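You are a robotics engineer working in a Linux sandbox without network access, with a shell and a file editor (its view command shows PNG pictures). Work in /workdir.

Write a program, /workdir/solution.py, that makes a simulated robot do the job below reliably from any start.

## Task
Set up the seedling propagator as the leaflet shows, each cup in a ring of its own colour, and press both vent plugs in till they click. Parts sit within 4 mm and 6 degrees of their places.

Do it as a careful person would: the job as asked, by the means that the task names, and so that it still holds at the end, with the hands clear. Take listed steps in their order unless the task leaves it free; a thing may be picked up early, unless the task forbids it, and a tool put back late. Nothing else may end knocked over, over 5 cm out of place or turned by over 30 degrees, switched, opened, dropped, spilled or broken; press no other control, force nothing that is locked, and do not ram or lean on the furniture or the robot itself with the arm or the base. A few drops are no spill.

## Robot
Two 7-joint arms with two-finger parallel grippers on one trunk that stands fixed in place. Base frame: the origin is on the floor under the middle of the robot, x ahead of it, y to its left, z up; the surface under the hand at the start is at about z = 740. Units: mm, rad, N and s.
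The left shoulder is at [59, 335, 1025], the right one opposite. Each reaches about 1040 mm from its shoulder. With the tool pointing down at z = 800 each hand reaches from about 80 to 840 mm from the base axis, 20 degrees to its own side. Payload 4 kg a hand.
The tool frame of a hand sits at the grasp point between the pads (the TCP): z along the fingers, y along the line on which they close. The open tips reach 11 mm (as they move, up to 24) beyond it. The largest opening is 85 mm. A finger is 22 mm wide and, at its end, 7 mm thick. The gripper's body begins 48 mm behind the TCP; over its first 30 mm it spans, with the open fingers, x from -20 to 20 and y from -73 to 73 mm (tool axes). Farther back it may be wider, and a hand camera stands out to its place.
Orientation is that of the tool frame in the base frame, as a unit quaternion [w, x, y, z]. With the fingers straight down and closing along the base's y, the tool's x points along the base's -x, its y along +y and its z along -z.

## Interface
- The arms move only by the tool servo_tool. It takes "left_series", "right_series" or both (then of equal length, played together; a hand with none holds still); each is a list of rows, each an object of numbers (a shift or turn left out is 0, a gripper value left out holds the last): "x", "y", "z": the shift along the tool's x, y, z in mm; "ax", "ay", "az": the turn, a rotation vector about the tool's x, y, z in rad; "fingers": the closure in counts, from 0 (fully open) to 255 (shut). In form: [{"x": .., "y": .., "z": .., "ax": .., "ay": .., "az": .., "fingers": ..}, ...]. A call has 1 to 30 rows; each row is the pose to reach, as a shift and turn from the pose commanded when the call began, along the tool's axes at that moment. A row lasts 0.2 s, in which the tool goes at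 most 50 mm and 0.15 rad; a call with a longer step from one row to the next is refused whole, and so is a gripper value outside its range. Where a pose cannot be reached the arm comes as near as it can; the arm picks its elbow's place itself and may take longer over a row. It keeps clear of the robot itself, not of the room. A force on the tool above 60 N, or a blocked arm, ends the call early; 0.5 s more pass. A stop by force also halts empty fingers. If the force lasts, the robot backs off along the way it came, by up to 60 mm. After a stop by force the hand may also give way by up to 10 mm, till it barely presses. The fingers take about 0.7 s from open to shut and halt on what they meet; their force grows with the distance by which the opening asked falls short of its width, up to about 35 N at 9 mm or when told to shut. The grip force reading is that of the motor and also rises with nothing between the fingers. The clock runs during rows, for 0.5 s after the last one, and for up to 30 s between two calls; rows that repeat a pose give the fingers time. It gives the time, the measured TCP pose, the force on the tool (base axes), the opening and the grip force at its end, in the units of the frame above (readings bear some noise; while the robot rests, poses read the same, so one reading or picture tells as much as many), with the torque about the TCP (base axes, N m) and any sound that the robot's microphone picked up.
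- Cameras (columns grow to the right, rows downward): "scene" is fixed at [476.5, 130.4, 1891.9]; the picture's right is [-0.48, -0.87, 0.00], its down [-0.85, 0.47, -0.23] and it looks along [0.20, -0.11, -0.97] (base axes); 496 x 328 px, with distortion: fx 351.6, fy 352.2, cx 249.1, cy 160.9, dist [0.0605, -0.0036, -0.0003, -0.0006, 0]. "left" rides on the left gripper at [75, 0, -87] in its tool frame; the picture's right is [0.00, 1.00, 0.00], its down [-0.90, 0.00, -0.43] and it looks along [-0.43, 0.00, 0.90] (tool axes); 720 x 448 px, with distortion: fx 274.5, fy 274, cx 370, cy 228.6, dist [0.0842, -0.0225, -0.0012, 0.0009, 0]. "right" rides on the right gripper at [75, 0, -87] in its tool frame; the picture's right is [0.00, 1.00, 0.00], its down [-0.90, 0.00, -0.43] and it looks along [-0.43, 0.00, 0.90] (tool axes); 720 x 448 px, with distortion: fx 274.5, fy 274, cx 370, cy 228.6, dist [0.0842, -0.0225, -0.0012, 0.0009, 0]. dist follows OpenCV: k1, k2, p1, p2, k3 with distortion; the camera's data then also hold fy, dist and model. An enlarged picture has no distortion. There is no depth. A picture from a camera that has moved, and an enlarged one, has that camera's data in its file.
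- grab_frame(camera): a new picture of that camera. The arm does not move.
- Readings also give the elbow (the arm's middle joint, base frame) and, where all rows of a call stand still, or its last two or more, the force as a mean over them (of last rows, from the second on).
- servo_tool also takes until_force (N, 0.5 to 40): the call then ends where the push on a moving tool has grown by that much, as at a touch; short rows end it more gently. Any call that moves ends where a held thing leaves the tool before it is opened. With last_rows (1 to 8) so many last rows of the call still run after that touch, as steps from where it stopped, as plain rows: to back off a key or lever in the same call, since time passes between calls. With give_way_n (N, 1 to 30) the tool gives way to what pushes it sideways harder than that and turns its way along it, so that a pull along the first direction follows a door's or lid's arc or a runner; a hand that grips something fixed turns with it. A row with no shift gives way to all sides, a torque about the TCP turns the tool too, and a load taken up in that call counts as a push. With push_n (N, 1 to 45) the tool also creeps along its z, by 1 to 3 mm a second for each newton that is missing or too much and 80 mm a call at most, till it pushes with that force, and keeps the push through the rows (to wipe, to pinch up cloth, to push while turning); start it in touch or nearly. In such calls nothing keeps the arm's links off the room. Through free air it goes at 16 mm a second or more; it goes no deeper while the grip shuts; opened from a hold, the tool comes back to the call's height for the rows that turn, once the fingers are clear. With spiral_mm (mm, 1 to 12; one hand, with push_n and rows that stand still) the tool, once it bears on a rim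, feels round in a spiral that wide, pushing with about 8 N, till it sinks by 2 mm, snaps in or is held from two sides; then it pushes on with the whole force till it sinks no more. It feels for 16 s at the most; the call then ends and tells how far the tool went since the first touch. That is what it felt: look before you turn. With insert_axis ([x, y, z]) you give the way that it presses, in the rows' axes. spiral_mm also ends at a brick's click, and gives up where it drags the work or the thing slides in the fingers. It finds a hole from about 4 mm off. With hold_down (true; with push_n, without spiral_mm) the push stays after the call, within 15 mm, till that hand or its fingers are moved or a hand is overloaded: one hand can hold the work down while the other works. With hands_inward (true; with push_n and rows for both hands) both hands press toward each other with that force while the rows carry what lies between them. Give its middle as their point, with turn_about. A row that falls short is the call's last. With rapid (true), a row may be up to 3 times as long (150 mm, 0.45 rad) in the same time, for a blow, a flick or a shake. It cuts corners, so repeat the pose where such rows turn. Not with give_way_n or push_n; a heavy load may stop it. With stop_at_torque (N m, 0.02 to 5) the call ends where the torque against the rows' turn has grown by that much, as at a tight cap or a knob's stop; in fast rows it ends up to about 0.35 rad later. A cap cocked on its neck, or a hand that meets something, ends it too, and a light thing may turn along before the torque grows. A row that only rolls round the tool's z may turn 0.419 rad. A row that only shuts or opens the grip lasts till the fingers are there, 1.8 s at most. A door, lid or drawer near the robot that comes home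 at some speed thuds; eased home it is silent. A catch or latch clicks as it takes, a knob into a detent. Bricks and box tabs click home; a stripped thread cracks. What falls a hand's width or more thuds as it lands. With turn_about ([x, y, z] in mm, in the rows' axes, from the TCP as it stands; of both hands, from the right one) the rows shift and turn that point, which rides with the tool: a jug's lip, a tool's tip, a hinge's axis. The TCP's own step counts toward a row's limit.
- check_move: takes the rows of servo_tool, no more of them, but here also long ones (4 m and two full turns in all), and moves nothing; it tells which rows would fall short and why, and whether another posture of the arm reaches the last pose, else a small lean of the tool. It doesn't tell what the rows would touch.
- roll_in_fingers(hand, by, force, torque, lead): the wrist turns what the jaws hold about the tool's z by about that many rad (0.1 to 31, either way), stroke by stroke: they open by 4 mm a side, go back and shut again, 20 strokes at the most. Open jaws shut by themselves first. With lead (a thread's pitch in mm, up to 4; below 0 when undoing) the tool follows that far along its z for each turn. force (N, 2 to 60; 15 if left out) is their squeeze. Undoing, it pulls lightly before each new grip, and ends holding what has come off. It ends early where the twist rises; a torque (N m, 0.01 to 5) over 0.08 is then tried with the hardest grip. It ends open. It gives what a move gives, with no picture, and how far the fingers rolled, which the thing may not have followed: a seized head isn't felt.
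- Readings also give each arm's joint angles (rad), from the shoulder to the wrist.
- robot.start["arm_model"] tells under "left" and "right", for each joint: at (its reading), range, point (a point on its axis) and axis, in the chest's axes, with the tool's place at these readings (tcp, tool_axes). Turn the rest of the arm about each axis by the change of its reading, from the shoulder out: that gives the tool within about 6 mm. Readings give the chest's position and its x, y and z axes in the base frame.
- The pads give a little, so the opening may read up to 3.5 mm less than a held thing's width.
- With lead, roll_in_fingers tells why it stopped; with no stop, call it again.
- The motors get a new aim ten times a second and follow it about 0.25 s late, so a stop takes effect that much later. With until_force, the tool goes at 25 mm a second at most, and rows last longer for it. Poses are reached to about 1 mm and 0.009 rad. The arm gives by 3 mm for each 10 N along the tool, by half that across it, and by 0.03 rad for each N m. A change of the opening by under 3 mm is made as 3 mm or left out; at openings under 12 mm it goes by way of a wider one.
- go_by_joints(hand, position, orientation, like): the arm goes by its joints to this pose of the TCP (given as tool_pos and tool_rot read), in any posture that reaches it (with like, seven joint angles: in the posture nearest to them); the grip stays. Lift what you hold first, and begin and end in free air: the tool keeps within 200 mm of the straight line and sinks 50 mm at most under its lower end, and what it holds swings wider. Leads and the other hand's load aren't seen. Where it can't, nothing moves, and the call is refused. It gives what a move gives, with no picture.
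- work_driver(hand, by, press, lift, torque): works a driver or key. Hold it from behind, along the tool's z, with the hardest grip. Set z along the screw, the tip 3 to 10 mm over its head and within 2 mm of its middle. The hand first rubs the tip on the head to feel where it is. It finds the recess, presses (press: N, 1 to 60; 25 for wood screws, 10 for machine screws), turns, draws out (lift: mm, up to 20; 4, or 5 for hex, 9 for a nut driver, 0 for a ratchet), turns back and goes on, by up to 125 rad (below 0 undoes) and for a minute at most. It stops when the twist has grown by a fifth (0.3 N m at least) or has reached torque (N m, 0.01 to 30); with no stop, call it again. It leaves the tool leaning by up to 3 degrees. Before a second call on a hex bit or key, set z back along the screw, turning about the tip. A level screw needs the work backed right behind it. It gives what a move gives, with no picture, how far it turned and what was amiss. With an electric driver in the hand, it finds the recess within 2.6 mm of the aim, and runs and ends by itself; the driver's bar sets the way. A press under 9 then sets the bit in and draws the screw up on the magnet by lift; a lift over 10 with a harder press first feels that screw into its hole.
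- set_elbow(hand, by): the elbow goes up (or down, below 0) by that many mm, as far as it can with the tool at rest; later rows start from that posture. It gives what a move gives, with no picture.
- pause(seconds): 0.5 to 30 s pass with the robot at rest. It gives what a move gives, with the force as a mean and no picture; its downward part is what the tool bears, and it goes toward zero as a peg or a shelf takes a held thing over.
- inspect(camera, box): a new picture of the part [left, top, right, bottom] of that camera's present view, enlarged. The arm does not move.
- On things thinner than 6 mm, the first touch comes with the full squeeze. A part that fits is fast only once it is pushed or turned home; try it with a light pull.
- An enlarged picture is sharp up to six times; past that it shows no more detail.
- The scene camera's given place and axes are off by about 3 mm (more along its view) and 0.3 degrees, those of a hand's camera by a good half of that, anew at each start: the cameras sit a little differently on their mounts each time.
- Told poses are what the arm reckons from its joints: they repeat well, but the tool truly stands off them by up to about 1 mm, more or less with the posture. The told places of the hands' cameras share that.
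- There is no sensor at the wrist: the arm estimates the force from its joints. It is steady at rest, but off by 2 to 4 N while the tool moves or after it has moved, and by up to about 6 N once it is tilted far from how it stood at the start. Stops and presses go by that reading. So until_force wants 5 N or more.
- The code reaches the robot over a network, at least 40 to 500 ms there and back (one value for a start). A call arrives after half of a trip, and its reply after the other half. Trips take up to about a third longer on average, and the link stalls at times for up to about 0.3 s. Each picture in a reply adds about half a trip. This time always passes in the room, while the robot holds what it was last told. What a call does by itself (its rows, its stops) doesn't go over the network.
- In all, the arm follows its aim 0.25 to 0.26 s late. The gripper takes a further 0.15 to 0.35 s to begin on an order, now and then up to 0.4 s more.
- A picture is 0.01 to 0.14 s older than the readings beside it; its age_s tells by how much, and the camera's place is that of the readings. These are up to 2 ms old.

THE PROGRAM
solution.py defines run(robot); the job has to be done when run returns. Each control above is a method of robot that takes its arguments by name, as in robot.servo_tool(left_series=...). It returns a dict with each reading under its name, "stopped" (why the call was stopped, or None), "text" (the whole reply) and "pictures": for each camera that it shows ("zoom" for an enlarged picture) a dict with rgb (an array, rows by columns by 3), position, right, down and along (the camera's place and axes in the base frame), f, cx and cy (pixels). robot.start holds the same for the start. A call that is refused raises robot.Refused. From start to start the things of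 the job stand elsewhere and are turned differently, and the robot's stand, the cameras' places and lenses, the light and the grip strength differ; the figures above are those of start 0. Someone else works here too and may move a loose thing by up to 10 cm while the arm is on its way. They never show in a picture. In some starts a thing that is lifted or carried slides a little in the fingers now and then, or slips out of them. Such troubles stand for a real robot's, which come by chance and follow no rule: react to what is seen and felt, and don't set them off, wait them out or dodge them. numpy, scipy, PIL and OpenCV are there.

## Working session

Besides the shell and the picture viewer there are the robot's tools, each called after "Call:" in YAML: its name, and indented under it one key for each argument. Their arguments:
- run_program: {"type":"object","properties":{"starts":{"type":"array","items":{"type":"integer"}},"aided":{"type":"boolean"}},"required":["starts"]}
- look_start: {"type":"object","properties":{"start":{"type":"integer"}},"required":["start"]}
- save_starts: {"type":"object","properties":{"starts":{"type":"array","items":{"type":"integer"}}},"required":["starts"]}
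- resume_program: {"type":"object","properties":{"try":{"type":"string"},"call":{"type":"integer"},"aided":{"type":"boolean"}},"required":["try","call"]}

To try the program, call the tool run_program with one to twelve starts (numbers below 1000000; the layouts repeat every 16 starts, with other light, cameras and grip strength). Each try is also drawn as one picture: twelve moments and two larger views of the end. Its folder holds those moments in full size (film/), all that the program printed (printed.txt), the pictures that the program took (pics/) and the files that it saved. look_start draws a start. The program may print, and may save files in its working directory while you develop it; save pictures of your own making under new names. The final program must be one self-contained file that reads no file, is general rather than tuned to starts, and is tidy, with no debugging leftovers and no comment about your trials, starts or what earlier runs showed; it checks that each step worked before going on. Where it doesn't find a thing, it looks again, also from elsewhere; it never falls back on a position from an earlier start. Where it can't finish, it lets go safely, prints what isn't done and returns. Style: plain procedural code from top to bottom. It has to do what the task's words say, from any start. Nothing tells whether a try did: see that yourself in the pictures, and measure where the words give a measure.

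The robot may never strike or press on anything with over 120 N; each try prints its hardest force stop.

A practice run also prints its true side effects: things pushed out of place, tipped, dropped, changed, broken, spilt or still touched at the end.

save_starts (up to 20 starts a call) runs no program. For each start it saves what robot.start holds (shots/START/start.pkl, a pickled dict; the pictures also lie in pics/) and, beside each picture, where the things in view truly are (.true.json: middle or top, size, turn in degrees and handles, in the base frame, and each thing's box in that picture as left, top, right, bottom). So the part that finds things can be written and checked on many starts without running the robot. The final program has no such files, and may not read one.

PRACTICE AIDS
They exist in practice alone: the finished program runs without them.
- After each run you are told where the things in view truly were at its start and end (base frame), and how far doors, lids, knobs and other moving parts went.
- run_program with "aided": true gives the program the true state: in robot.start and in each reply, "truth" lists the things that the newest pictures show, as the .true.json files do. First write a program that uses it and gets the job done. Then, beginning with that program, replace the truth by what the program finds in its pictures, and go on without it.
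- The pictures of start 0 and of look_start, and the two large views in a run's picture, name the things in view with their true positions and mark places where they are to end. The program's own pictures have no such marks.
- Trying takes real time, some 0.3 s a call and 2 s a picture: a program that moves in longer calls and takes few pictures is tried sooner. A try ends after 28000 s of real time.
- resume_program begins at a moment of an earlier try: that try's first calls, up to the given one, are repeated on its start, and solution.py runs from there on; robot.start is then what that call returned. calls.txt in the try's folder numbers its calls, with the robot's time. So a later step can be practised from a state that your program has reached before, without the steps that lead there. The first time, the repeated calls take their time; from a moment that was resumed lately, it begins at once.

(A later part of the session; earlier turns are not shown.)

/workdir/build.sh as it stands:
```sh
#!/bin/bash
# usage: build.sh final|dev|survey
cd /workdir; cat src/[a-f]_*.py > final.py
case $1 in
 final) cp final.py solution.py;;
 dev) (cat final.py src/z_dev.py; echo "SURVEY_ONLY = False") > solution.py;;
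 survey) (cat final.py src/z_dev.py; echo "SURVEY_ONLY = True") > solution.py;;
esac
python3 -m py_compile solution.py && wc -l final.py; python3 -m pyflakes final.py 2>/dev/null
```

```bash
cd /workdir; cat src/f_job.py; cat src/z_dev.py; cat src/t48.py
```

```text
# ---------------------------------------------------------------- the job

# Bringing a part in: how far above and short of its place it is looked at, from how high and in what steps the hand
# feels its way down, how much too high it is on a rim, and how far aside its seat is sought then.
LANDINGS = {
    'leg': dict(rise=50, back=52, feel=12, step=3.0, rim=3.2, seek=1.8),
    'deck': dict(rise=30, back=60, feel=18, step=3.0, rim=6.5, seek=2.5),
    'cup': dict(rise=95, back=55, feel=40, step=3.0, rim=9.5, seek=4.0),
    'dome': dict(rise=90, back=0, feel=26, step=1.2, rim=4.8, seek=1.8),
    'plug': dict(rise=30, back=40, feel=12, step=3.0, rim=6.0, seek=2.0),
}
HOLES = {'leg': 'socket', 'plug': 'vent'}
SEEK = [(0, 0), (-1, 0), (1, 0), (0, 1), (0, -1), (-1, 1), (1, -1), (-1, -1), (1, 1)]


def viewpoint(hand, station, kind):
    """From where a hand sees what it grips at a station."""
    view = shifted(station, 125, 70) if kind in BIG else shifted(station, 110, 30)
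    line = arm(hand, view)
    view[:3] -= line * max(1 - REACH / np.linalg.norm(line), 0)
    return view


def examine(thing, plan):
    """Takes a close look at a loose part and brings its entry up to date; tells whether the plan still suits it."""
    hand, kind, before = plan['hand'], thing['kind'], thing['pose']
    travel(hand, viewpoint(hand, plan['take'], kind))
    pic = look(hand)
    if kind not in BIG:
        seen = sightings([pic], FALLEN.get(kind, kind), before, 45, thing)
        if not seen or seen[0]['score'] < 0.4:
            S['empty'].append(before)
            raise Mishap('the %s is not where it was' % kind)
        thing.update(seen[0])
    if thing['kind'] not in FALLEN:
        pose = locate(pic, thing['kind'], thing['pose'], 15)
        if pose is None or not shows([pic], thing['kind'], pose):
            raise Mishap('the %s is not where it was' % kind)
        thing.update(pose=pose, colour=own_colour([pic], thing['kind'], pose))
    stray = not S['wary'] and stray_in(pic, before)
    if stray:
        S['wary'] = True
        raise Mishap('a %s has been moved' % stray)
    return thing['kind'] == kind and apart(thing['pose'], before) < 20 and abs(wrap(thing['pose'][2] - before[2])) < 35


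def holds(hand, grip):
    return max(grip['width'] - 3.6, grip['shut'] + 1.3) < opening(hand) < grip['width'] + 4


def pick(thing, plan):
    """Grips a part and lifts it a little."""
    hand, grip, kind, pose = plan['hand'], plan['grip'], thing['kind'], thing['pose']
    az, tilt = plan['take'][3:]
    az += min((wrap(pose[2] + turn - az) for turn in grip.get('turns', ())), key=abs, default=0)
    take = holding(pose, az, tilt, gripped(grip, tilt))
    rise = height(kind) - grip['low'] + 8
    while rise < 90 and clearance([shifted(take, rise)], tool_points(grip['wide']), blocks(thing)) < 8:
        rise += 10
    move(hand, shifted(take, 100), shifted(take, rise), width=grip['wide'])
    if feel_down(hand, take, 10, 8) > (3 if pose[3] == 0 else 10):
        raise Mishap('something is in the way at the ' + kind)
    match, seen = (1.0, pose) if kind in FALLEN else fit(look(hand), kind, pose)
    if match < CLEAR_MATCH or apart(seen, pose) > (6 if kind in BIG else 4):
        raise Mishap('the %s is not between the fingers' % kind)
    fingers(hand, grip['shut'])
    if not holds(hand, grip):
        raise Mishap('the %s was not gripped' % kind)
    p, R = tool(hand)
    S['load'] = dict(thing=thing, hand=hand, grip=grip, origin=stance(hand), middle=(foot(pose, grip) - p) @ R, up=R[2],
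                     yaw=pose[2] - stance(hand)[3], outline=(place(pose, underside(kind)) - p) @ R,
                     bias=(place(pose) - place(seen)) @ R * (kind in BIG))
    move(hand, shifted(stance(hand), 25), step=13)


def load_pose():
    load = S['load']
    p, R = tool(load['hand'])
    x, y, z = p + R @ load['middle']
    return np.array([x, y, stance(load['hand'])[3] + load['yaw'], z - TABLE])


def check_load():
    load = S['load']
    if not holds(load['hand'], load['grip']):
        raise Mishap('the %s has slipped out' % load['thing']['kind'])


def measure_load(pic):
    """Measures how the part really sits in the fingers.

    The base is seen from farther off than a big part in the hand. The bias takes out what the camera's own error makes of that.
    """
    load = S['load']
    kind = load['thing']['kind']
    starts = [load_pose() - (0, 0, 0, slip) for slip in ((0, 5, 10) if kind in BIG else (0,))]
    match, pose = best_fit(pic, kind, starts, 7.0)
    if match < CLEAR_MATCH:
        raise Mishap('the %s sits badly in the fingers' % kind)
    p, R = tool(load['hand'])
    low = load['grip']['low']
    load.update(middle=(place(pose, h=low) - p) @ R - low * load['up'] + load['bias'], yaw=pose[2] - stance(load['hand'])[3])


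def load_station(goal, like):
    """The station, turned much like another, at which the part in the hand has a given pose."""
    load = S['load']
    turn = wrap(goal[2] - load['yaw'] - like[3], 180) if load['thing']['kind'] in BIG else 0
    return holding(goal, like[3] + turn, like[4], load['middle'])


def let_go():
    load = S['load']
    load['thing']['pose'], S['load'] = load_pose(), None
    fingers(load['hand'], load['grip']['width'] + 8)
    move(load['hand'], shifted(stance(load['hand']), 70), step=20)


def put_down(thing, plan):
    """Sets the part in the hand down on the table."""
    hand, station = plan['hand'], load_station(plan['goal'], plan['put'])
    travel(hand, shifted(station, 25))
    feel_down(hand, shifted(station, -4 if 'lean' in plan['grip'] else -1), 4, 5)
    check_load()
    let_go()
    thing['pose'][3] = 0


def roll_clear(thing, plan):
    """Rolls a fallen part aside under the shut fingertips in short strokes; it goes half as far as they do."""
    hand, way, (az, tilt) = plan['hand'], np.r_[plan['way'], 0, 0], plan['take'][3:]
    top = holding(thing['pose'], az, tilt, gripped(TOUCHES[thing['kind']], tilt))
    move(hand, shifted(top, 90), shifted(top, 50), width=0)
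    for along in (-3, 4, 11):
        move(hand, shifted(top + along * way, 14))
        feel_down(hand, shifted(top + along * way, -5), 3, 5)
        touch = shifted(stance(hand), -1.5)
        move(hand, touch, touch + 14 * way, touch + 14 * way, shifted(touch + 14 * way, 16), step=4)
    move(hand, shifted(stance(hand), 70), step=20)


def hover(hand, station, kind):
    """Carries the part to near a station, where the camera sees both it and its place."""
    landing, points, solid = LANDINGS[kind], hand_outline(hand), blocks(S['load']['thing'])
    for rise in range(landing['rise'], 130, 8):
        near = shifted(station, rise, landing['back'])
        if clearance(sweep(near, shifted(station, rise), 20) + [near], points, solid) > 9:
            break
    travel(hand, near)
    check_load()
    if np.abs(S['now'][hand + '_joint angles'][4::2]).max() > 2.8:
        raise Mishap('the %s wrist is about to reach its end stop' % hand)


def find_carrier(pic, kind):
    """Measures what a kind of part is set on, and so where the base is."""
    carrier = the(STEPS[kind][0])
    pose = locate(pic, carrier['kind'], carrier['pose'], 110)
    if pose is None:
        raise Mishap('the %s is not where it was' % carrier['kind'])
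    set_base(pose)


def check_deck(pic):
    """A blow can knock the deck off its legs. It has to come out again then, and the cups before it."""
    deck, base = (locate(pic, kind, the(kind)['pose'], 25) for kind in ('deck', 'base'))
    if deck is not None and base is not None and (apart(deck, base) > 5.5 or abs(wrap(deck[2] - base[2], 180)) > 3.5):
        for thing in things('deck', 'cup'):
            thing['slot'] = None
        raise Mishap('the deck has come off its legs')


def sight_base(plan, kind):
    """Measures the base and checks what is in it while the hand is still empty: a big part will hide it."""
    hand = plan['hand']
    travel(hand, shifted(plan['put'], TABLE + 145 - plan['put'][2], 2 * plan['put'][4] - 15))
    if kind == 'deck':
        # Open fingers hide the near legs.
        fingers(hand, 20)
    pic = look(hand)
    find_carrier(pic, kind)
    if kind == 'dome':
        check_deck(pic)
    before = 'cup' if kind == 'dome' else 'leg'
    for thing in fitted(before):
        if missing([pic], thing) or upset(pic, thing):
            thing['slot'] = None
    if open_slots(before):
        raise Mishap('a %s is out of its place' % before)


def aim(hand, kind, slot, like):
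    """Brings the part in the hand near its slot and measures both; gives the station that seats it."""
    for attempt in range(3):
        expected = slot_pose(kind, slot)
        hover(hand, load_station(expected, like), kind)
        pic = look(hand)
        measure_load(pic)
        if kind == 'deck':
            hide(pic, place(load_pose(), frame(113, 78), 3))
        find_carrier(pic, kind)
        goal = slot_pose(kind, slot)
        if apart(goal, expected) < 8:
            if kind in BIG and attempt == 0:
                goal = expected if kind == 'deck' else (goal + expected) / 2
            if kind in HOLES:
                goal[:2] = fit(pic, HOLES[kind], np.r_[goal[:3], the(STEPS[kind][0])['pose'][3]], 4.5)[1][:2]
            return load_station(goal, like)
    raise Mishap('the place for the %s does not keep still' % kind)


def touch_down(hand, station, kind):
    """Sets the part down at a station from a little above; gives how much too high it stays."""
    feel = LANDINGS[kind]['feel']
    lift = station[2] + feel - stance(hand)[2]
    if lift > 3:
        move(hand, shifted(stance(hand), lift), step=10)
    settle(hand, shifted(station, feel))
    check_load()
    return feel_down(hand, shifted(station, -1), LANDINGS[kind]['step'], 5)


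def seek_seat(hand, station, kind):
    """Sets a part down; where it lands too high, tries all round for the deepest spot."""
    landing = LANDINGS[kind]
    spots, heights = [station + np.r_[aside, 0, 0, 0] * landing['seek'] for aside in SEEK], []
    for spot in spots:
        heights.append(touch_down(hand, spot, kind))
        if heights[-1] < landing['rim'] or np.ptp(heights) > 4:
            break
    if heights[-1] > min(heights) + 1:
        touch_down(hand, spots[np.argmin(heights)], kind)


def seat_dome(hand, station):
    """Sets the dome down inside the base's rim. Where it catches it swings toward that side, and is tried the other way.

    One that gets part of the way in has tipped in the fingers, and has to be gripped anew.
    """
    landing = LANDINGS['dome']
    for _ in range(3):
        excess = touch_down(hand, station, 'dome')
        if excess < landing['rim']:
            return
        if excess < 2 * landing['rim']:
            break
        swing = load_pose()[:2] - (station[:3] + axes(station) @ S['load']['middle'])[:2]
        station = station - np.r_[swing / np.linalg.norm(swing), 0, 0, 0] * landing['seek']
    raise Mishap('the dome stays on the rim')


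def lower(hand, station, kind):
    """Lowers the part onto its seat."""
    move(hand, shifted(station, stance(hand)[2] - station[2]))
    if feel_down(hand, shifted(station, LANDINGS[kind]['feel']), 10, 8) > 8:
        raise Mishap('something is in the way of the ' + kind)
    if kind == 'dome':
        seat_dome(hand, station)
    else:
        seek_seat(hand, station, kind)


def seated(hand, station, kind, slot):
    """Looks at a part that has been let go; gives the picture and the part's pose."""
    travel(hand, viewpoint(hand, station, kind))
    pic = look(hand)
    find_carrier(pic, kind)
    goal = slot_pose(kind, slot)
    pose = locate(pic, kind, goal, 12)
    if pose is None or not shows([pic], kind, pose) or apart(pose, goal) > (6 if kind == 'dome' else 4.5):
        raise Mishap('the %s does not sit in its place' % kind)
    return pic, pose


def press(hand, like, pose):
    """Presses a plug with the shut fingertips, harder and harder till it clicks."""
    top = holding(pose, *like[3:], gripped(TOUCHES['plug'], like[4]))
    move(hand, shifted(top, 70), shifted(top, 30), width=0)
    move(hand, shifted(top, 6))
    feel_down(hand, shifted(top, -8), 3, 5)
    # A push straight down would shove the base away from the shoulder, as the arm gives.
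    line = arm(hand, top) * (1, 1, 0)
    way = up(-0.96) - 0.28 * line / np.linalg.norm(line)
    for force in (20, 28, 36, 45):
        if 'snap' not in S['heard']:
            servo(hand, [dict(z=0.0)] * (force // 2), push_n=force, insert_axis=(way @ tool(hand)[1]).tolist())
    servo(hand, [dict(zip('xyz', (-back * way @ tool(hand)[1]).tolist())) for back in (10, 20, 32, 45, 55, 55)])


def install(thing, slot, plan):
    """Sets the part in the hand in its slot, and checks it."""
    hand, kind = plan['hand'], thing['kind']
    station = aim(hand, kind, slot, plan['put'])
    S['heard'] = ''
    lower(hand, station, kind)
    let_go()
    pic, pose = seated(hand, station, kind, slot)
    if kind == 'deck':
        S['rings'] = [colour_at([pic], pose, 25.3, 6, uv) for uv in RINGS]
    if kind == 'cup':
        check_deck(pic)
    if kind == 'plug':
        for _ in range(2):
            if 'snap' not in S['heard']:
                press(hand, station, pose)
                pic, pose = seated(hand, station, kind, slot)
        if 'snap' not in S['heard']:
            raise Mishap('the plug did not click')
    thing.update(slot=slot, pose=slot_pose(kind, slot))


def advance(kind):
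    """Takes one part of a kind a step further; tells whether it is fitted now."""
    thing, slot, plan = choose(kind)
    get_ready(plan['hand'])
    if kind in BIG and slot is not None:
        sight_base(plan, kind)
    if not examine(thing, plan) or slot is not None and thing['colour'] != slot_colour(kind, slot):
        return False
    if 'way' in plan:
        roll_clear(thing, plan)
        survey()
        return False
    pick(thing, plan)
    if slot is None:
        put_down(thing, plan)
        if thing['kind'] in FALLEN:
            survey()
        return False
    install(thing, slot, plan)
    S.update(wary=False, tried=[])
    return True


def withdraw():
    """Puts back what is held, lets go and lifts the hands clear."""
    load = S['load']
    if load and holds(load['hand'], load['grip']):
        try:
            travel(load['hand'], shifted(load['origin'], 40))
        except (Mishap, S['robot'].Refused) as why:
            print('Setting the part down where it is:', why)
        feel_down(load['hand'], shifted(stance(load['hand']), load['origin'][2] - stance(load['hand'])[2]), 10, 5)
        let_go()
    S['load'] = None
    for hand in SIDE:
        if stance(hand)[2] < TABLE + 240:
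            fingers(hand, min(opening(hand) + 8, 85))
            with suppress(Mishap):
                move(hand, shifted(stance(hand), min(TABLE + 240 - stance(hand)[2], 110)), step=20)


def assemble():
    """Fits the parts in the leaflet's order. After a mishap it surveys the table anew; it gives up when nothing helps."""
    setbacks, lost = 0, True
    for _ in range(70):
        try:
            if lost:
                withdraw()
                survey()
                lost = False
            kind = next((kind for kind in STEPS if open_slots(kind)), None)
            if kind is None or setbacks > 14:
                return
            setbacks = 0 if advance(kind) else setbacks + 1
        except (Mishap, S['robot'].Refused) as why:
            print('Looking again, as', why)
            setbacks, lost = setbacks + 1, True
            if setbacks > 15:
                return


def run(robot):
    S.update(robot=robot, now=robot.start, things=[], tint={}, lens={}, load=None, heard='', wary=False, tried=[], empty=[], surveys=0)
    try:
        for hand in SIDE:
            unfold(hand)
        assemble()
        withdraw()
        for hand in SIDE:
            park(hand)
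    except (Mishap, robot.Refused) as why:
        print('Stopped, as', why)
    undone = ['%d %s(s) not fitted' % (len(open_slots(kind)), kind) for kind in STEPS if open_slots(kind)]
    print('Not done: ' + ', '.join(undone) if undone else 'The propagator is set up.')


# ======== development wrapper (not part of the final program)
import pickle as _pickle, builtins as _bi, time as _time, traceback as _tb
_OUT = open('log.txt', 'w'); _LOG = []; _D = dict(calls=0, truth=[], known={}, t=0, elbow=1e9, rel=None)
np.set_printoptions(precision=1, suppress=True, linewidth=220)
def name(k, c): return c + ' ' + k if c else k
def _log(*a): _bi.print(*a, file=_OUT, flush=True)
def print(*a):
    _log('PRINT', *a); _bi.print('t%.0f' % _D['t'], *a)
class _Stop(BaseException): pass
def _tp(t): return np.array([t['centre'][0], t['centre'][1], t['yaw'], t['foot_top_z'][0] - TABLE])
def _true(kind, pose):
    c = [t for t in _D['truth'] if t['name'].endswith('dome' if kind == 'vent' else 'base' if kind == 'socket' else kind)]
    if not c: return None
    ps = [(_tp(t), t['tilt']) for t in c]
    if kind == 'vent': ps = [(np.r_[place(p, uv)[:2], p[2:]], tl) for p, tl in ps for uv in VENTS]
    if kind == 'socket': ps = [(np.r_[place(p, uv)[:2], p[2:]], tl) for p, tl in ps for uv in SOCKETS]
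    return min(ps, key=lambda p: apart(p[0], pose))
def _err(kind, pose):
    t = _true(kind, pose)
    if t is None: return ''
    e = pose - t[0]; e[2] = 0 if kind in ROUND + ('vent', 'socket') else wrap(e[2], 180)
    return 'err %s tilt %s' % (e, t[1])
def _watch(r):
    if 'truth' not in r: return
    _D['truth'] = r['truth']; load = S.get('load')
    if load and 'left_tool_pos' in r:
        w, x, y, z = r[load['hand'] + '_tool_rot']; R = Rotation.from_quat([x, y, z, w]).as_matrix(); p = np.array(r[load['hand'] + '_tool_pos'])
        c = [t for t in r['truth'] if t['name'].endswith(load['thing']['kind'].split()[-1])]
        if c:
            t = min(c, key=lambda t: np.linalg.norm(t['centre'] - p)); rel = R.T @ (t['centre'] - p)
            if _D['rel'] is not None and (np.linalg.norm(rel - _D['rel'][0]) > 2.5 or abs(t['tilt'] - _D['rel'][1]) > 2):
                _log('SLID', t['name'], r['t'], 'tool frame', rel - _D['rel'][0], 'world', R @ (rel - _D['rel'][0]), 'tilt', t['tilt'], 'at', t['centre'])
            _D['rel'] = (rel, t['tilt'])
    elif not load: _D['rel'] = None
class _Proxy:
    def __init__(s, r): s._r = r; s.start = r.start; s.Refused = r.Refused
    def __getattr__(s, k):
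        def call(**kw):
            _D['calls'] += 1
            if _D['calls'] > 1000: raise _Stop('call cap')
            st = [f.name for f in _tb.extract_stack()[:-1] if not f.name.startswith(('_', '<')) and f.name not in ('servo', 'shoot', 'run')]
            st = [n for n in st if n not in ('assemble', 'advance', 'install')]; st = '/'.join(st[-4:])
            try: r = getattr(s._r, k)(**kw)
            except s.Refused as e:
                _log('REFUSED', st, e); raise
            _watch(r)
            if k == 'grab_frame':
                h = kw['camera']; pic = r['pictures'][h]; d = {a: b for a, b in pic.items() if a != 'rgb'}; p, R = tool(h); sn = stance(h)
                d.update(png=cv2.imencode('.png', pic['rgb'])[1].tobytes(), truth=r.get('truth'), tag=st + ' ' + _D.get('kind', ''), hand=h, p=p, R=R, width=opening(h), az=sn[3], tilt=sn[4], tint=S['tint'].get(h))
                _LOG.append(d); _log('  #%d pic %d %s' % (_D['calls'], len(_LOG) - 1, st))
            elif 't' in r:
                _D['t'] = r['t']; h = kw.get('hand') or ('left' if 'left_series' in kw else 'right')
                extra = [(a, r[a]) for a in r if a not in ('stopped', 'text', 't', 'chest position', 'chest axes', 'truth', 'pictures') and not a.startswith(('left_', 'right_', 'stopped')) and 'allow' not in a]
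                _log('  #%d %.0f %s %s %s F%s w%.1f el%s q%s' % (_D['calls'], r['t'], st, h[0], r[h + '_tool_pos'], r[h + '_ft_force'], r[h + '_gripper_width'], [int(v) for v in r[h + '_elbow']], [round(v, 1) for v in r[h + '_joint angles']]), (r['stopped'] or '')[:110], str(extra)[:220] if extra else '')
                if things('table'): _D['elbow'] = min(_D['elbow'], r['right_elbow'][1] - the('table')['pose'][1] + 612)
            return r
        return call
_fit = fit
def fit(pic, kind, pose, *a):
    m, q = _fit(pic, kind, pose, *a); _log('    fit %s %.2f %s %s' % (kind, m, q, _err(kind, q))); return m, q
_take_stock = take_stock
def take_stock(pics):
    _take_stock(pics)
    _log('STOCK', '; '.join('%s %s %s' % (name(t['kind'], t.get('colour')), t['pose'], t['slot'] if t['slot'] is not None else '%.2f' % t.get('score', 0)) for t in S['things']))
    if SURVEY_ONLY: raise _Stop('survey only')
_plan_for = plan_for
def plan_for(thing, goal):
    t0 = _time.process_time(); _D['kind'] = thing['kind']; p = _plan_for(thing, goal)
    if p is None: _log('PLAN none', thing['kind'], thing['pose'], '%.1fs' % (_time.process_time() - t0)); return p
    if 'way' in p: _log('PLAN roll', thing['kind'], thing['pose'], p['way'], 'effort %.1f' % p['effort'], p['hand'], p['take'][3:]); return p
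    _log('PLAN', name(thing['kind'], thing['colour']), thing['pose'], '->', p['goal'], 'effort %.1f' % p['effort'], p['hand'], p['take'][3:], p['put'][3:], p['grip']['width'], '%.1fs' % (_time.process_time() - t0)); return p
_feel_down = feel_down
def feel_down(hand, station, step, force):
    v = _feel_down(hand, station, step, force); load = S['load']; txt = ''
    if load and _D['truth'] and load['thing']['kind'] in STEPS:
        k = load['thing']['kind']; t = _true(k, load_pose()); c = _true(STEPS[k][0], load_pose())
        if t and c:
            g = min((np.r_[place(c[0], uv)[:2], c[0][2]] for uv in STEPS[k][1]), key=lambda g: apart(g, t[0]))
            txt = '%s true off %s yaw %.0f z %.0f tilt %s' % (k, t[0][:2] - g[:2], 0 if k in ROUND else wrap(t[0][2] - g[2], 180), t[0][3], t[1])
    _log('    FELT%d short %.1f miss %s %s' % (step, v, (stance(hand) - station)[:2], txt)); return v
_examine = examine
def examine(thing, plan):
    ok = _examine(thing, plan); _log('    EXAMINED', ok, thing['kind'], thing['colour'], thing['pose'], '%.2f' % thing['score']); return ok
_run = run
def _brief():
    out = []
    for t in _D['truth']:
        if t['tilt'] > 3: out.append('%s TILT %s at %s' % (t['name'], t['tilt'], t['centre']))
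    return out
def run(robot):
    try: _run(_Proxy(robot))
    except _Stop as e: print('STOP', e)
    finally:
        _pickle.dump(_LOG, open('log.pkl', 'wb')); print('calls', _D['calls'], 'elbow-wall', round(_D['elbow']), 'lens', {h[0]: round(float(v), 3) for h, v in S['lens'].items()}, 'cpu', round(_time.process_time()), *_brief())
import re,glob,numpy as np,pickle
R=[];E=[]
for f in sorted(glob.glob('/workdir/runs/03[2-6]*/log.txt')+glob.glob('/workdir/runs/04[13]*/log.txt')):
    last={'l':None,'r':None}; cur=None; el=None; ty=None
    for l in open(f):
        if l.startswith('STOCK'): ty=float(re.search(r'table \[\s*([-\d.]+)\s+([-\d.]+)',l)[2])
        if l.startswith('PLAN') and 'effort' in l: plan=l.split('effort')[1].strip()[:48]; kind=l.split('[')[0][5:]
        m=re.match(r'  #(\d+) (\d+) (\S+) ([lr]) (\[.*?\]) F.* el(\[.*?\]) q(\[.*?\])',l)
        if not m: continue
        h=m[4]; q=np.array(eval(m[7])); tag=m[3]; e=eval(m[6])
        if 'examine' in tag and (cur is None or cur['state']!='ex'):
            cur=dict(f=f[14:26],n=int(m[1]),h=h,q0=last[h],state='ex',mx=np.zeros(7),plan=plan,kind=kind); R.append(cur)
        elif cur and 'examine' not in tag: cur['state']='go'
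        if cur and 'examine' in tag: cur['qv']=q
        if cur and h==cur['h'] and not re.search('survey|park|unwind',tag): cur['mx']=np.maximum(cur['mx'],abs(q))
        if h=='r' and ty is not None:
            if el is not None: E.append((e[1]-ty+605,el[1]-ty+605,f[14:26],int(m[1]),tag,plan if 'survey' not in tag else ''))
            el=e
        last[h]=q
R=[r for r in R if r['q0'] is not None and '202' not in r['f'] and '297' not in r['f']]
print(len(R)); mx=np.array([r['mx'] for r in R]); q0=np.abs([r['q0'] for r in R])
for j in (2,4,6): print('q%d'%(j+1),'max pct',np.percentile(mx[:,j],[50,90,97,99,100]),'start',np.percentile(q0[:,j],[50,80,90,97]))
for r in sorted(R,key=lambda r:-max(r['mx'][4],r['mx'][6]))[:12]: print(r['f'],r['n'],r['h'],r['kind'],r['q0'][[2,4,5,6]],r['qv'][[2,4,5,6]],r['mx'][[2,4,6]],r['plan'])
for t5,t7 in ((1.75,2.4),(1.3,1.6),(1.1,1.4),(0.9,1.2)):
    ok=(q0[:,4]<t5)&(q0[:,6]<t7); print(t5,t7,'unwinds',round(1-ok.mean(),2),'worst rest',mx[ok][:,4].max(),mx[ok][:,6].max())
print(); 
for e in sorted(E)[:10]: print(*e)
```

```bash
cd /workdir; ./build.sh dev; tail -2 solution.py
```

```text
1335 final.py
        _pickle.dump(_LOG, open('log.pkl', 'wb')); print('calls', _D['calls'], 'elbow-wall', round(_D['elbow']), 'lens', {h[0]: round(float(v), 3) for h, v in S['lens'].items()}, 'cpu', round(_time.process_time()), *_brief())
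SURVEY_ONLY = False
```

Call:
run_program:
  starts: [321,322,323,324,326,327,329,331,333,335]
  aided: true

```text
start 321: the program ran to its end; ended at 659 s after 367 calls; force stops 0; side effects: none; picture: runs/047_start321/film.png
truly, at the start (base frame, mm): deck leg middle [621.0, 227.0, 762.0], turned -176.0 degrees; deck leg middle [640.0, 160.0, 762.0], turned -162.0 degrees; deck leg middle [622.0, 316.0, 762.0], turned -158.0 degrees; deck leg middle [546.0, 21.0, 762.0], turned 100.0 degrees; cup deck middle [879.0, -361.0, 756.0], turned 77.0 degrees; red seedling cup middle [688.0, -318.0, 782.0], turned -50.0 degrees; white seedling cup middle [586.0, -357.0, 782.0], turned -128.0 degrees; yellow seedling cup middle [568.0, -47.0, 782.0], turned 31.0 degrees; yellow seedling cup middle [581.0, -254.0, 782.0], turned 75.0 degrees; white seedling cup middle [559.0, -498.0, 782.0], turned 113.0 degrees; red seedling cup middle [678.0, -237.0, 782.0], turned 16.0 degrees; clear dome middle [798.0, 289.0, 805.0], turned -97.0 degrees; vent plug middle [598.0, 35.0, 749.0], turned 76.0 degrees; vent plug middle [589.0, -136.0, 749.0], turned 68.0 degrees; propagator base middle [773.0, -45.0, 755.0], turned -90.0 degrees
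truly, at the end (base frame, mm): deck leg middle [834.0, 53.0, 766.0], turned -173.0 degrees; deck leg middle [709.0, 53.0, 766.0], turned -147.0 degrees; deck leg middle [709.0, -145.0, 766.0], turned 114.0 degrees; cup deck middle [772.0, -46.0, 794.0], turned 90.0 degrees; red seedling cup middle [731.0, -112.0, 791.0], turned -6.0 degrees; white seedling cup middle [815.0, -46.0, 791.0], turned -126.0 degrees; yellow seedling cup middle [731.0, 20.0, 791.0], turned 16.0 degrees; yellow seedling cup middle [815.0, -111.0, 791.0], turned 132.0 degrees; white seedling cup middle [731.0, -46.0, 791.0], turned 149.0 degrees; red seedling cup middle [815.0, 20.0, 791.0], turned -23.0 degrees; clear dome middle [771.0, -45.0, 823.0], turned -90.0 degrees; vent plug middle [772.0, 30.0, 874.0], turned 79.0 degrees; vent plug middle [771.0, -120.0, 874.0], turned 65.0 degrees
t278 Looking again, as the cup is not between the fingers
t659 The propagator is set up.
t659 calls 367 elbow-wall 178 lens {'l': 0.995, 'r': 1.0} cpu 91

start 322: the program ran to its end; ended at 738 s after 344 calls; force stops 0; side effects: none; picture: runs/047_start322/film.png
truly, at the start (base frame, mm): deck leg middle [642.0, 162.0, 762.0], turned 152.0 degrees; deck leg middle [596.0, 456.0, 762.0], turned 114.0 degrees; deck leg middle [624.0, 279.0, 762.0], turned 155.0 degrees; deck leg middle [595.0, 112.0, 762.0], turned -45.0 degrees; cup deck middle [913.0, -286.0, 756.0], turned -113.0 degrees; red seedling cup middle [713.0, -363.0, 782.0], turned -168.0 degrees; white seedling cup middle [630.0, -413.0, 782.0], turned -12.0 degrees; yellow seedling cup middle [563.0, -160.0, 782.0], turned 131.0 degrees; yellow seedling cup middle [581.0, -272.0, 782.0], turned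 -172.0 degrees; white seedling cup middle [630.0, -41.0, 782.0], turned -164.0 degrees; red seedling cup middle [722.0, -203.0, 782.0], turned 122.0 degrees; clear dome middle [764.0, 322.0, 805.0], turned -91.0 degrees; vent plug middle [538.0, 236.0, 749.0], turned 80.0 degrees; vent plug middle [569.0, -21.0, 749.0], turned 16.0 degrees; propagator base middle [773.0, 5.0, 755.0], turned -90.0 degrees
truly, at the end (base frame, mm): deck leg middle [835.0, -93.0, 766.0], turned 121.0 degrees; deck leg middle [708.0, 105.0, 766.0], turned 114.0 degrees; deck leg middle [835.0, 105.0, 766.0], turned 159.0 degrees; deck leg middle [709.0, -93.0, 766.0], turned -35.0 degrees; cup deck middle [772.0, 7.0, 794.0], turned -90.0 degrees; red seedling cup middle [730.0, -59.0, 791.0], turned -116.0 degrees; white seedling cup middle [730.0, 7.0, 791.0], turned 19.0 degrees; yellow seedling cup middle [729.0, 73.0, 791.0], turned 122.0 degrees; yellow seedling cup middle [814.0, -58.0, 791.0], turned -109.0 degrees; white seedling cup middle [815.0, 8.0, 791.0], turned 173.0 degrees; red seedling cup middle [813.0, 73.0, 791.0], turned 92.0 degrees; clear dome middle [773.0, 4.0, 823.0], turned -90.0 degrees; vent plug middle [773.0, 79.0, 874.0], turned 73.0 degrees; vent plug middle [774.0, -71.0, 874.0], turned 6.0 degrees
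t738 The propagator is set up.
t738 calls 344 elbow-wall 173 lens {'l': 0.989, 'r': 1.004} cpu 71

start 323: the program ran to its end; ended at 704 s after 322 calls; force stops 0; side effects: none; picture: runs/047_start323/film.png
truly, at the start (base frame, mm): deck leg middle [634.0, 153.0, 762.0], turned -123.0 degrees; deck leg middle [602.0, 363.0, 762.0], turned 19.0 degrees; deck leg middle [647.0, 340.0, 762.0], turned 30.0 degrees; deck leg middle [503.0, 172.0, 762.0], turned -98.0 degrees; cup deck middle [871.0, -390.0, 756.0], turned 46.0 degrees; red seedling cup middle [572.0, -3.0, 782.0], turned -105.0 degrees; white seedling cup middle [563.0, -257.0, 782.0], turned 75.0 degrees; yellow seedling cup middle [619.0, -374.0, 782.0], turned -63.0 degrees; yellow seedling cup middle [736.0, -201.0, 782.0], turned 159.0 degrees; white seedling cup middle [633.0, -82.0, 782.0], turned 90.0 degrees; red seedling cup middle [652.0, -193.0, 782.0], turned -27.0 degrees; clear dome middle [790.0, 328.0, 805.0], turned -87.0 degrees; vent plug middle [565.0, 122.0, 749.0], turned -17.0 degrees; vent plug middle [576.0, -125.0, 749.0], turned -119.0 degrees; propagator base middle [773.0, 5.0, 755.0], turned -90.0 degrees
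truly, at the end (base frame, mm): deck leg middle [710.0, -95.0, 766.0], turned 172.0 degrees; deck leg middle [710.0, 104.0, 766.0], turned 27.0 degrees; deck leg middle [836.0, 104.0, 766.0], turned 35.0 degrees; deck leg middle [835.0, -94.0, 766.0], turned -67.0 degrees; cup deck middle [773.0, 5.0, 794.0], turned 90.0 degrees; red seedling cup middle [816.0, 70.0, 791.0], turned -143.0 degrees; white seedling cup middle [816.0, 4.0, 791.0], turned 70.0 degrees; yellow seedling cup middle [814.0, -60.0, 791.0], turned 10.0 degrees; yellow seedling cup middle [732.0, 70.0, 791.0], turned 135.0 degrees; white seedling cup middle [732.0, 6.0, 791.0], turned 94.0 degrees; red seedling cup middle [731.0, -61.0, 791.0], turned 12.0 degrees; clear dome middle [773.0, 5.0, 823.0], turned -90.0 degrees; vent plug middle [773.0, 80.0, 874.0], turned -15.0 degrees; vent plug middle [773.0, -70.0, 874.0], turned -120.0 degrees
t704 The propagator is set up.
t704 calls 322 elbow-wall 180 lens {'l': 1.008, 'r': 1.008} cpu 74

start 324: the program ran to its end; ended at 714 s after 371 calls; force stops 0; side effects: none; picture: runs/047_start324/film.png
truly, at the start (base frame, mm): deck leg middle [573.0, -174.0, 762.0], turned 50.0 degrees; deck leg middle [727.0, 70.0, 762.0], turned -167.0 degrees; deck leg middle [664.0, -51.0, 762.0], turned -14.0 degrees; deck leg middle [607.0, 45.0, 762.0], turned -58.0 degrees; cup deck middle [849.0, -394.0, 756.0], turned 89.0 degrees; red seedling cup middle [683.0, -503.0, 782.0], turned -66.0 degrees; white seedling cup middle [706.0, -412.0, 782.0], turned -111.0 degrees; yellow seedling cup middle [647.0, -129.0, 782.0], turned 114.0 degrees; yellow seedling cup middle [671.0, -207.0, 782.0], turned -68.0 degrees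; white seedling cup middle [670.0, -321.0, 782.0], turned 88.0 degrees; red seedling cup middle [609.0, -399.0, 782.0], turned 11.0 degrees; clear dome middle [804.0, 270.0, 805.0], turned -68.0 degrees; vent plug middle [611.0, -269.0, 749.0], turned -26.0 degrees; vent plug middle [628.0, 184.0, 749.0], turned -158.0 degrees
truly, at the end (base frame, mm): deck leg middle [759.0, 2.0, 766.0], turned -141.0 degrees; deck leg middle [759.0, -196.0, 766.0], turned -17.0 degrees; deck leg middle [885.0, 3.0, 766.0], turned -39.0 degrees; cup deck middle [822.0, -97.0, 794.0], turned 90.0 degrees; red seedling cup middle [780.0, -163.0, 791.0], turned -8.0 degrees; white seedling cup middle [780.0, -97.0, 791.0], turned -87.0 degrees; yellow seedling cup middle [779.0, -31.0, 791.0], turned 103.0 degrees; yellow seedling cup middle [864.0, -163.0, 791.0], turned -48.0 degrees; white seedling cup middle [863.0, -96.0, 791.0], turned 73.0 degrees; red seedling cup middle [864.0, -31.0, 791.0], turned 7.0 degrees; clear dome middle [823.0, -94.0, 823.0], turned -90.0 degrees; vent plug middle [823.0, -169.0, 874.0], turned -21.0 degrees; vent plug middle [823.0, -19.0, 874.0], turned -168.0 degrees
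t414 Looking again, as the cup is not between the fingers
t714 The propagator is set up.
t714 calls 371 elbow-wall 182 lens {'l': 0.997, 'r': 1.008} cpu 92

start 326: the program ran to its end; ended at 696 s after 371 calls; force stops 0; side effects: none; picture: runs/047_start326/film.png
truly, at the start (base frame, mm): deck leg middle [715.0, 264.0, 762.0], turned -85.0 degrees; deck leg middle [685.0, 101.0, 762.0], turned -65.0 degrees; deck leg middle [731.0, 87.0, 762.0], turned -111.0 degrees; deck leg middle [537.0, 213.0, 762.0], turned 68.0 degrees; cup deck middle [917.0, -500.0, 756.0], turned -85.0 degrees; red seedling cup middle [717.0, -332.0, 782.0], turned 148.0 degrees; white seedling cup middle [592.0, -333.0, 782.0], turned 178.0 degrees; yellow seedling cup middle [676.0, -635.0, 782.0], turned -151.0 degrees; yellow seedling cup middle [607.0, -431.0, 782.0], turned 65.0 degrees; white seedling cup middle [604.0, -118.0, 782.0], turned 15.0 degrees; red seedling cup middle [723.0, -440.0, 782.0], turned -106.0 degrees; clear dome middle [908.0, 230.0, 805.0], turned -178.0 degrees; vent plug middle [636.0, -51.0, 749.0], turned 117.0 degrees; vent plug middle [647.0, -213.0, 749.0], turned -108.0 degrees
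truly, at the end (base frame, mm): deck leg middle [708.0, -244.0, 766.0], turned -110.0 degrees; cup deck middle [772.0, -145.0, 794.0], turned -90.0 degrees; red seedling cup middle [816.0, -79.0, 791.0], turned 134.0 degrees; white seedling cup middle [815.0, -145.0, 791.0], turned -179.0 degrees; yellow seedling cup middle [814.0, -211.0, 791.0], turned -59.0 degrees; yellow seedling cup middle [731.0, -78.0, 791.0], turned 33.0 degrees; white seedling cup middle [732.0, -145.0, 791.0], turned 9.0 degrees; red seedling cup middle [731.0, -211.0, 791.0], turned -48.0 degrees; clear dome middle [774.0, -146.0, 823.0], turned 90.0 degrees; vent plug middle [774.0, -71.0, 874.0], turned 102.0 degrees; vent plug middle [774.0, -221.0, 874.0], turned -112.0 degrees
t225 Looking again, as the deck is not between the fingers
t696 The propagator is set up.
t696 calls 371 elbow-wall 182 lens {'l': 1.009, 'r': 1.001} cpu 101

start 327: the program ran to its end; ended at 661 s after 364 calls; force stops 0; side effects: none; picture: runs/047_start327/film.png
truly, at the start (base frame, mm): deck leg middle [655.0, 290.0, 762.0], turned 28.0 degrees; deck leg middle [592.0, -39.0, 762.0], turned -129.0 degrees; deck leg middle [677.0, -2.0, 762.0], turned -81.0 degrees; deck leg middle [569.0, 153.0, 762.0], turned -140.0 degrees; cup deck middle [908.0, -483.0, 756.0], turned -163.0 degrees; red seedling cup middle [634.0, -153.0, 782.0], turned 150.0 degrees; white seedling cup middle [669.0, -251.0, 782.0], turned 43.0 degrees; yellow seedling cup middle [597.0, -476.0, 782.0], turned 117.0 degrees; yellow seedling cup middle [767.0, -292.0, 782.0], turned -1.0 degrees; white seedling cup middle [621.0, -353.0, 782.0], turned -61.0 degrees; red seedling cup middle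 [701.0, -388.0, 782.0], turned -132.0 degrees; clear dome middle [867.0, 274.0, 805.0], turned 15.0 degrees; vent plug middle [706.0, 74.0, 749.0], turned 66.0 degrees; vent plug middle [699.0, 122.0, 749.0], turned -1.0 degrees
truly, at the end (base frame, mm): deck leg middle [760.0, 6.0, 766.0], turned 38.0 degrees; deck leg middle [758.0, -192.0, 766.0], turned -154.0 degrees; deck leg middle [884.0, -192.0, 766.0], turned -117.0 degrees; deck leg middle [885.0, 5.0, 766.0], turned -140.0 degrees; cup deck middle [822.0, -93.0, 794.0], turned -91.0 degrees; red seedling cup middle [864.0, -27.0, 791.0], turned 155.0 degrees; white seedling cup middle [780.0, -92.0, 791.0], turned 52.0 degrees; yellow seedling cup middle [864.0, -159.0, 791.0], turned 173.0 degrees; yellow seedling cup middle [780.0, -26.0, 791.0], turned -23.0 degrees; white seedling cup middle [865.0, -93.0, 791.0], turned -52.0 degrees; red seedling cup middle [779.0, -159.0, 791.0], turned -83.0 degrees; clear dome middle [823.0, -93.0, 823.0], turned -90.0 degrees; vent plug middle [823.0, -168.0, 874.0], turned 69.0 degrees; vent plug middle [823.0, -18.0, 874.0], turned 24.0 degrees
t661 The propagator is set up.
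t661 calls 364 elbow-wall 166 lens {'l': 0.997, 'r': 0.994} cpu 85

start 329: the program ran to its end; ended at 665 s after 375 calls; force stops 0; side effects: none; picture: runs/047_start329/film.png
truly, at the start (base frame, mm): deck leg middle [671.0, 174.0, 762.0], turned 106.0 degrees; deck leg middle [679.0, 300.0, 762.0], turned 83.0 degrees; deck leg middle [632.0, 215.0, 762.0], turned -4.0 degrees; deck leg middle [582.0, 97.0, 762.0], turned -132.0 degrees; cup deck middle [872.0, -285.0, 756.0], turned -102.0 degrees; red seedling cup middle [716.0, -384.0, 782.0], turned -55.0 degrees; white seedling cup middle [651.0, 87.0, 782.0], turned -62.0 degrees; yellow seedling cup middle [608.0, -384.0, 782.0], turned 7.0 degrees; yellow seedling cup middle [715.0, -263.0, 782.0], turned -38.0 degrees; white seedling cup middle [615.0, -245.0, 782.0], turned -89.0 degrees; red seedling cup middle [641.0, -50.0, 782.0], turned -178.0 degrees; clear dome middle [835.0, 325.0, 805.0], turned 75.0 degrees; vent plug middle [604.0, 12.0, 749.0], turned -16.0 degrees; vent plug middle [674.0, -166.0, 749.0], turned 166.0 degrees
truly, at the end (base frame, mm): deck leg middle [885.0, -91.0, 766.0], turned 74.0 degrees; deck leg middle [759.0, 107.0, 766.0], turned 89.0 degrees; deck leg middle [885.0, 107.0, 766.0], turned 1.0 degrees; deck leg middle [759.0, -92.0, 766.0], turned -118.0 degrees; cup deck middle [822.0, 8.0, 794.0], turned -90.0 degrees; red seedling cup middle [780.0, -59.0, 791.0], turned -3.0 degrees; white seedling cup middle [865.0, 8.0, 791.0], turned -42.0 degrees; yellow seedling cup middle [864.0, -58.0, 791.0], turned 59.0 degrees; yellow seedling cup middle [781.0, 73.0, 791.0], turned -36.0 degrees; white seedling cup middle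 [780.0, 8.0, 791.0], turned -74.0 degrees; red seedling cup middle [865.0, 73.0, 791.0], turned 166.0 degrees; clear dome middle [821.0, 7.0, 823.0], turned 90.0 degrees; vent plug middle [821.0, 82.0, 874.0], turned -6.0 degrees; vent plug middle [821.0, -68.0, 874.0], turned 169.0 degrees
t490 Looking again, as the dome is not where it was
t665 The propagator is set up.
t665 calls 375 elbow-wall 192 lens {'l': 1.013, 'r': 1.006} cpu 90

start 331: the program ran to its end; ended at 615 s after 318 calls; force stops 0; side effects: none; picture: runs/047_start331/film.png
truly, at the start (base frame, mm): deck leg middle [634.0, 6.0, 762.0], turned 113.0 degrees; deck leg middle [722.0, 71.0, 762.0], turned -101.0 degrees; deck leg middle [681.0, 154.0, 762.0], turned -80.0 degrees; deck leg middle [620.0, 122.0, 762.0], turned -113.0 degrees; cup deck middle [876.0, -469.0, 756.0], turned 92.0 degrees; red seedling cup middle [711.0, -325.0, 782.0], turned -175.0 degrees; white seedling cup middle [611.0, -97.0, 782.0], turned 168.0 degrees; yellow seedling cup middle [678.0, -532.0, 782.0], turned 23.0 degrees; yellow seedling cup middle [616.0, -276.0, 782.0], turned -124.0 degrees; white seedling cup middle [551.0, -450.0, 782.0], turned 21.0 degrees; red seedling cup middle [682.0, -428.0, 782.0], turned 95.0 degrees; clear dome middle [841.0, 276.0, 805.0], turned -114.0 degrees; vent plug middle [642.0, 252.0, 749.0], turned 114.0 degrees; vent plug middle [580.0, 196.0, 749.0], turned -67.0 degrees; propagator base middle [773.0, -95.0, 755.0], turned -90.0 degrees
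truly, at the end (base frame, mm): deck leg middle [835.0, -195.0, 766.0], turned 102.0 degrees; deck leg middle [709.0, -195.0, 766.0], turned -179.0 degrees; deck leg middle [709.0, 3.0, 766.0], turned -60.0 degrees; deck leg middle [835.0, 2.0, 766.0], turned -94.0 degrees; cup deck middle [772.0, -96.0, 794.0], turned 90.0 degrees; red seedling cup middle [815.0, -31.0, 791.0], turned 176.0 degrees; white seedling cup middle [815.0, -97.0, 791.0], turned 152.0 degrees; yellow seedling cup middle [813.0, -162.0, 791.0], turned 102.0 degrees; yellow seedling cup middle [730.0, -31.0, 791.0], turned -127.0 degrees; white seedling cup middle [729.0, -95.0, 791.0], turned 52.0 degrees; red seedling cup middle [729.0, -163.0, 791.0], turned 146.0 degrees; clear dome middle [773.0, -98.0, 823.0], turned -90.0 degrees; vent plug middle [773.0, -23.0, 874.0], turned 97.0 degrees
t615 The propagator is set up.
t615 calls 318 elbow-wall 235 lens {'l': 1.005, 'r': 1.003} cpu 73

start 333: the program ran to its end; ended at 1297 s after 626 calls; force stops 0; side effects: pg vent on the floor; picture: runs/047_start333/film.png
truly, at the start (base frame, mm): deck leg middle [581.0, -5.0, 762.0], turned -151.0 degrees; deck leg middle [659.0, 292.0, 762.0], turned 83.0 degrees; deck leg middle [651.0, 478.0, 762.0], turned -79.0 degrees; deck leg middle [742.0, 295.0, 762.0], turned 111.0 degrees; cup deck middle [881.0, -226.0, 756.0], turned -85.0 degrees; red seedling cup middle [665.0, -116.0, 782.0], turned -83.0 degrees; white seedling cup middle [627.0, 98.0, 782.0], turned -27.0 degrees; yellow seedling cup middle [722.0, -439.0, 782.0], turned -180.0 degrees; yellow seedling cup middle [661.0, -206.0, 782.0], turned 21.0 degrees; white seedling cup middle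 [601.0, -299.0, 782.0], turned -27.0 degrees; red seedling cup middle [718.0, -304.0, 782.0], turned -144.0 degrees; clear dome middle [1026.0, 402.0, 805.0], turned -174.0 degrees; vent plug middle [587.0, -231.0, 749.0], turned 126.0 degrees; vent plug middle [594.0, 208.0, 749.0], turned 35.0 degrees; propagator base middle [823.0, 55.0, 755.0], turned -90.0 degrees
truly, at the end (base frame, mm): deck leg middle [757.0, -44.0, 766.0], turned 168.0 degrees; deck leg middle [758.0, 155.0, 766.0], turned -79.0 degrees; deck leg middle [884.0, 154.0, 766.0], turned 99.0 degrees; cup deck middle [820.0, 55.0, 794.0], turned -90.0 degrees; red seedling cup middle [862.0, 121.0, 791.0], turned 90.0 degrees; white seedling cup middle [861.0, 54.0, 791.0], turned 10.0 degrees; yellow seedling cup middle [863.0, -12.0, 791.0], turned 155.0 degrees; yellow seedling cup middle [779.0, 120.0, 791.0], turned 48.0 degrees; white seedling cup middle [777.0, 54.0, 791.0], turned -34.0 degrees; red seedling cup middle [777.0, -10.0, 791.0], turned -139.0 degrees; clear dome middle [820.0, 54.0, 823.0], turned -91.0 degrees; vent plug middle [-22.0, -233.0, 13.0], turned -169.0 degrees; vent plug middle [821.0, 129.0, 874.0], turned 34.0 degrees
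t664 Looking again, as the right hand did not get through: stopped in row 4 (right hand): the held thing left the tool; the commanded pose is now the measured one
t700 Looking again, as no plug was found within reach
t742 Looking again, as no plug was found within reach
t786 Looking again, as no plug was found within reach
t828 Looking again, as no plug was found within reach
t870 Looking again, as no plug was found within reach
t911 Looking again, as no plug was found within reach
t952 Looking again, as no plug was found within reach
t994 Looking again, as no plug was found within reach
t1036 Looking again, as no plug was found within reach
t1077 Looking again, as no plug was found within reach
t1116 Looking again, as no plug was found within reach
t1158 Looking again, as no plug was found within reach
t1200 Looking again, as no plug was found within reach
t1242 Looking again, as no plug was found within reach
t1297 Not done: 1 plug(s) not fitted
t1297 calls 626 elbow-wall 85 lens {'l': 0.993, 'r': 1.003} cpu 230

start 335: the program ran to its end; ended at 1017 s after 519 calls; force stops 0; side effects: none; picture: runs/047_start335/film.png
truly, at the start (base frame, mm): deck leg middle [661.0, 330.0, 762.0], turned 168.0 degrees; deck leg middle [624.0, 85.0, 762.0], turned 66.0 degrees; deck leg middle [646.0, 137.0, 762.0], turned 72.0 degrees; deck leg middle [541.0, 123.0, 762.0], turned 127.0 degrees; cup deck middle [829.0, -325.0, 756.0], turned -88.0 degrees; red seedling cup middle [534.0, -345.0, 782.0], turned -56.0 degrees; white seedling cup middle [626.0, -491.0, 782.0], turned -141.0 degrees; yellow seedling cup middle [671.0, -410.0, 782.0], turned 50.0 degrees; yellow seedling cup middle [610.0, -39.0, 782.0], turned 56.0 degrees;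 white seedling cup middle [655.0, -245.0, 782.0], turned -103.0 degrees; red seedling cup middle [599.0, -150.0, 782.0], turned -117.0 degrees; clear dome middle [817.0, 305.0, 805.0], turned -90.0 degrees; vent plug middle [539.0, 255.0, 749.0], turned 79.0 degrees; vent plug middle [597.0, -216.0, 749.0], turned -2.0 degrees; propagator base middle [773.0, -45.0, 755.0], turned -90.0 degrees
truly, at the end (base frame, mm): deck leg middle [708.0, 53.0, 766.0], turned 176.0 degrees; deck leg middle [709.0, -145.0, 766.0], turned 27.0 degrees; deck leg middle [834.0, 53.0, 766.0], turned 51.0 degrees; deck leg middle [835.0, -144.0, 766.0], turned 79.0 degrees; cup deck middle [772.0, -46.0, 794.0], turned -89.0 degrees; red seedling cup middle [730.0, -112.0, 791.0], turned -9.0 degrees; white seedling cup middle [730.0, -46.0, 791.0], turned -23.0 degrees; yellow seedling cup middle [730.0, 21.0, 791.0], turned -11.0 degrees; yellow seedling cup middle [815.0, -111.0, 791.0], turned 96.0 degrees; white seedling cup middle [813.0, -45.0, 791.0], turned -111.0 degrees; red seedling cup middle [814.0, 21.0, 791.0], turned -150.0 degrees; clear dome middle [771.0, -44.0, 823.0], turned -90.0 degrees; vent plug middle [771.0, 31.0, 874.0], turned 65.0 degrees; vent plug middle [771.0, -119.0, 874.0], turned 5.0 degrees
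t322 Looking again, as the right hand did not get through: stopped in row 4 (right hand): the held thing left the tool; the commanded pose is now the measured one
t383 Looking again, as the cup was not gripped
t449 Looking again, as the cup was not gripped
t560 Looking again, as the right hand did not get through: stopped in row 5 (right hand): the held thing left the tool; the commanded pose is now the measured one
t1017 The propagator is set up.
t1017 calls 519 elbow-wall 266 lens {'l': 1.002, 'r': 0.999} cpu 206
```

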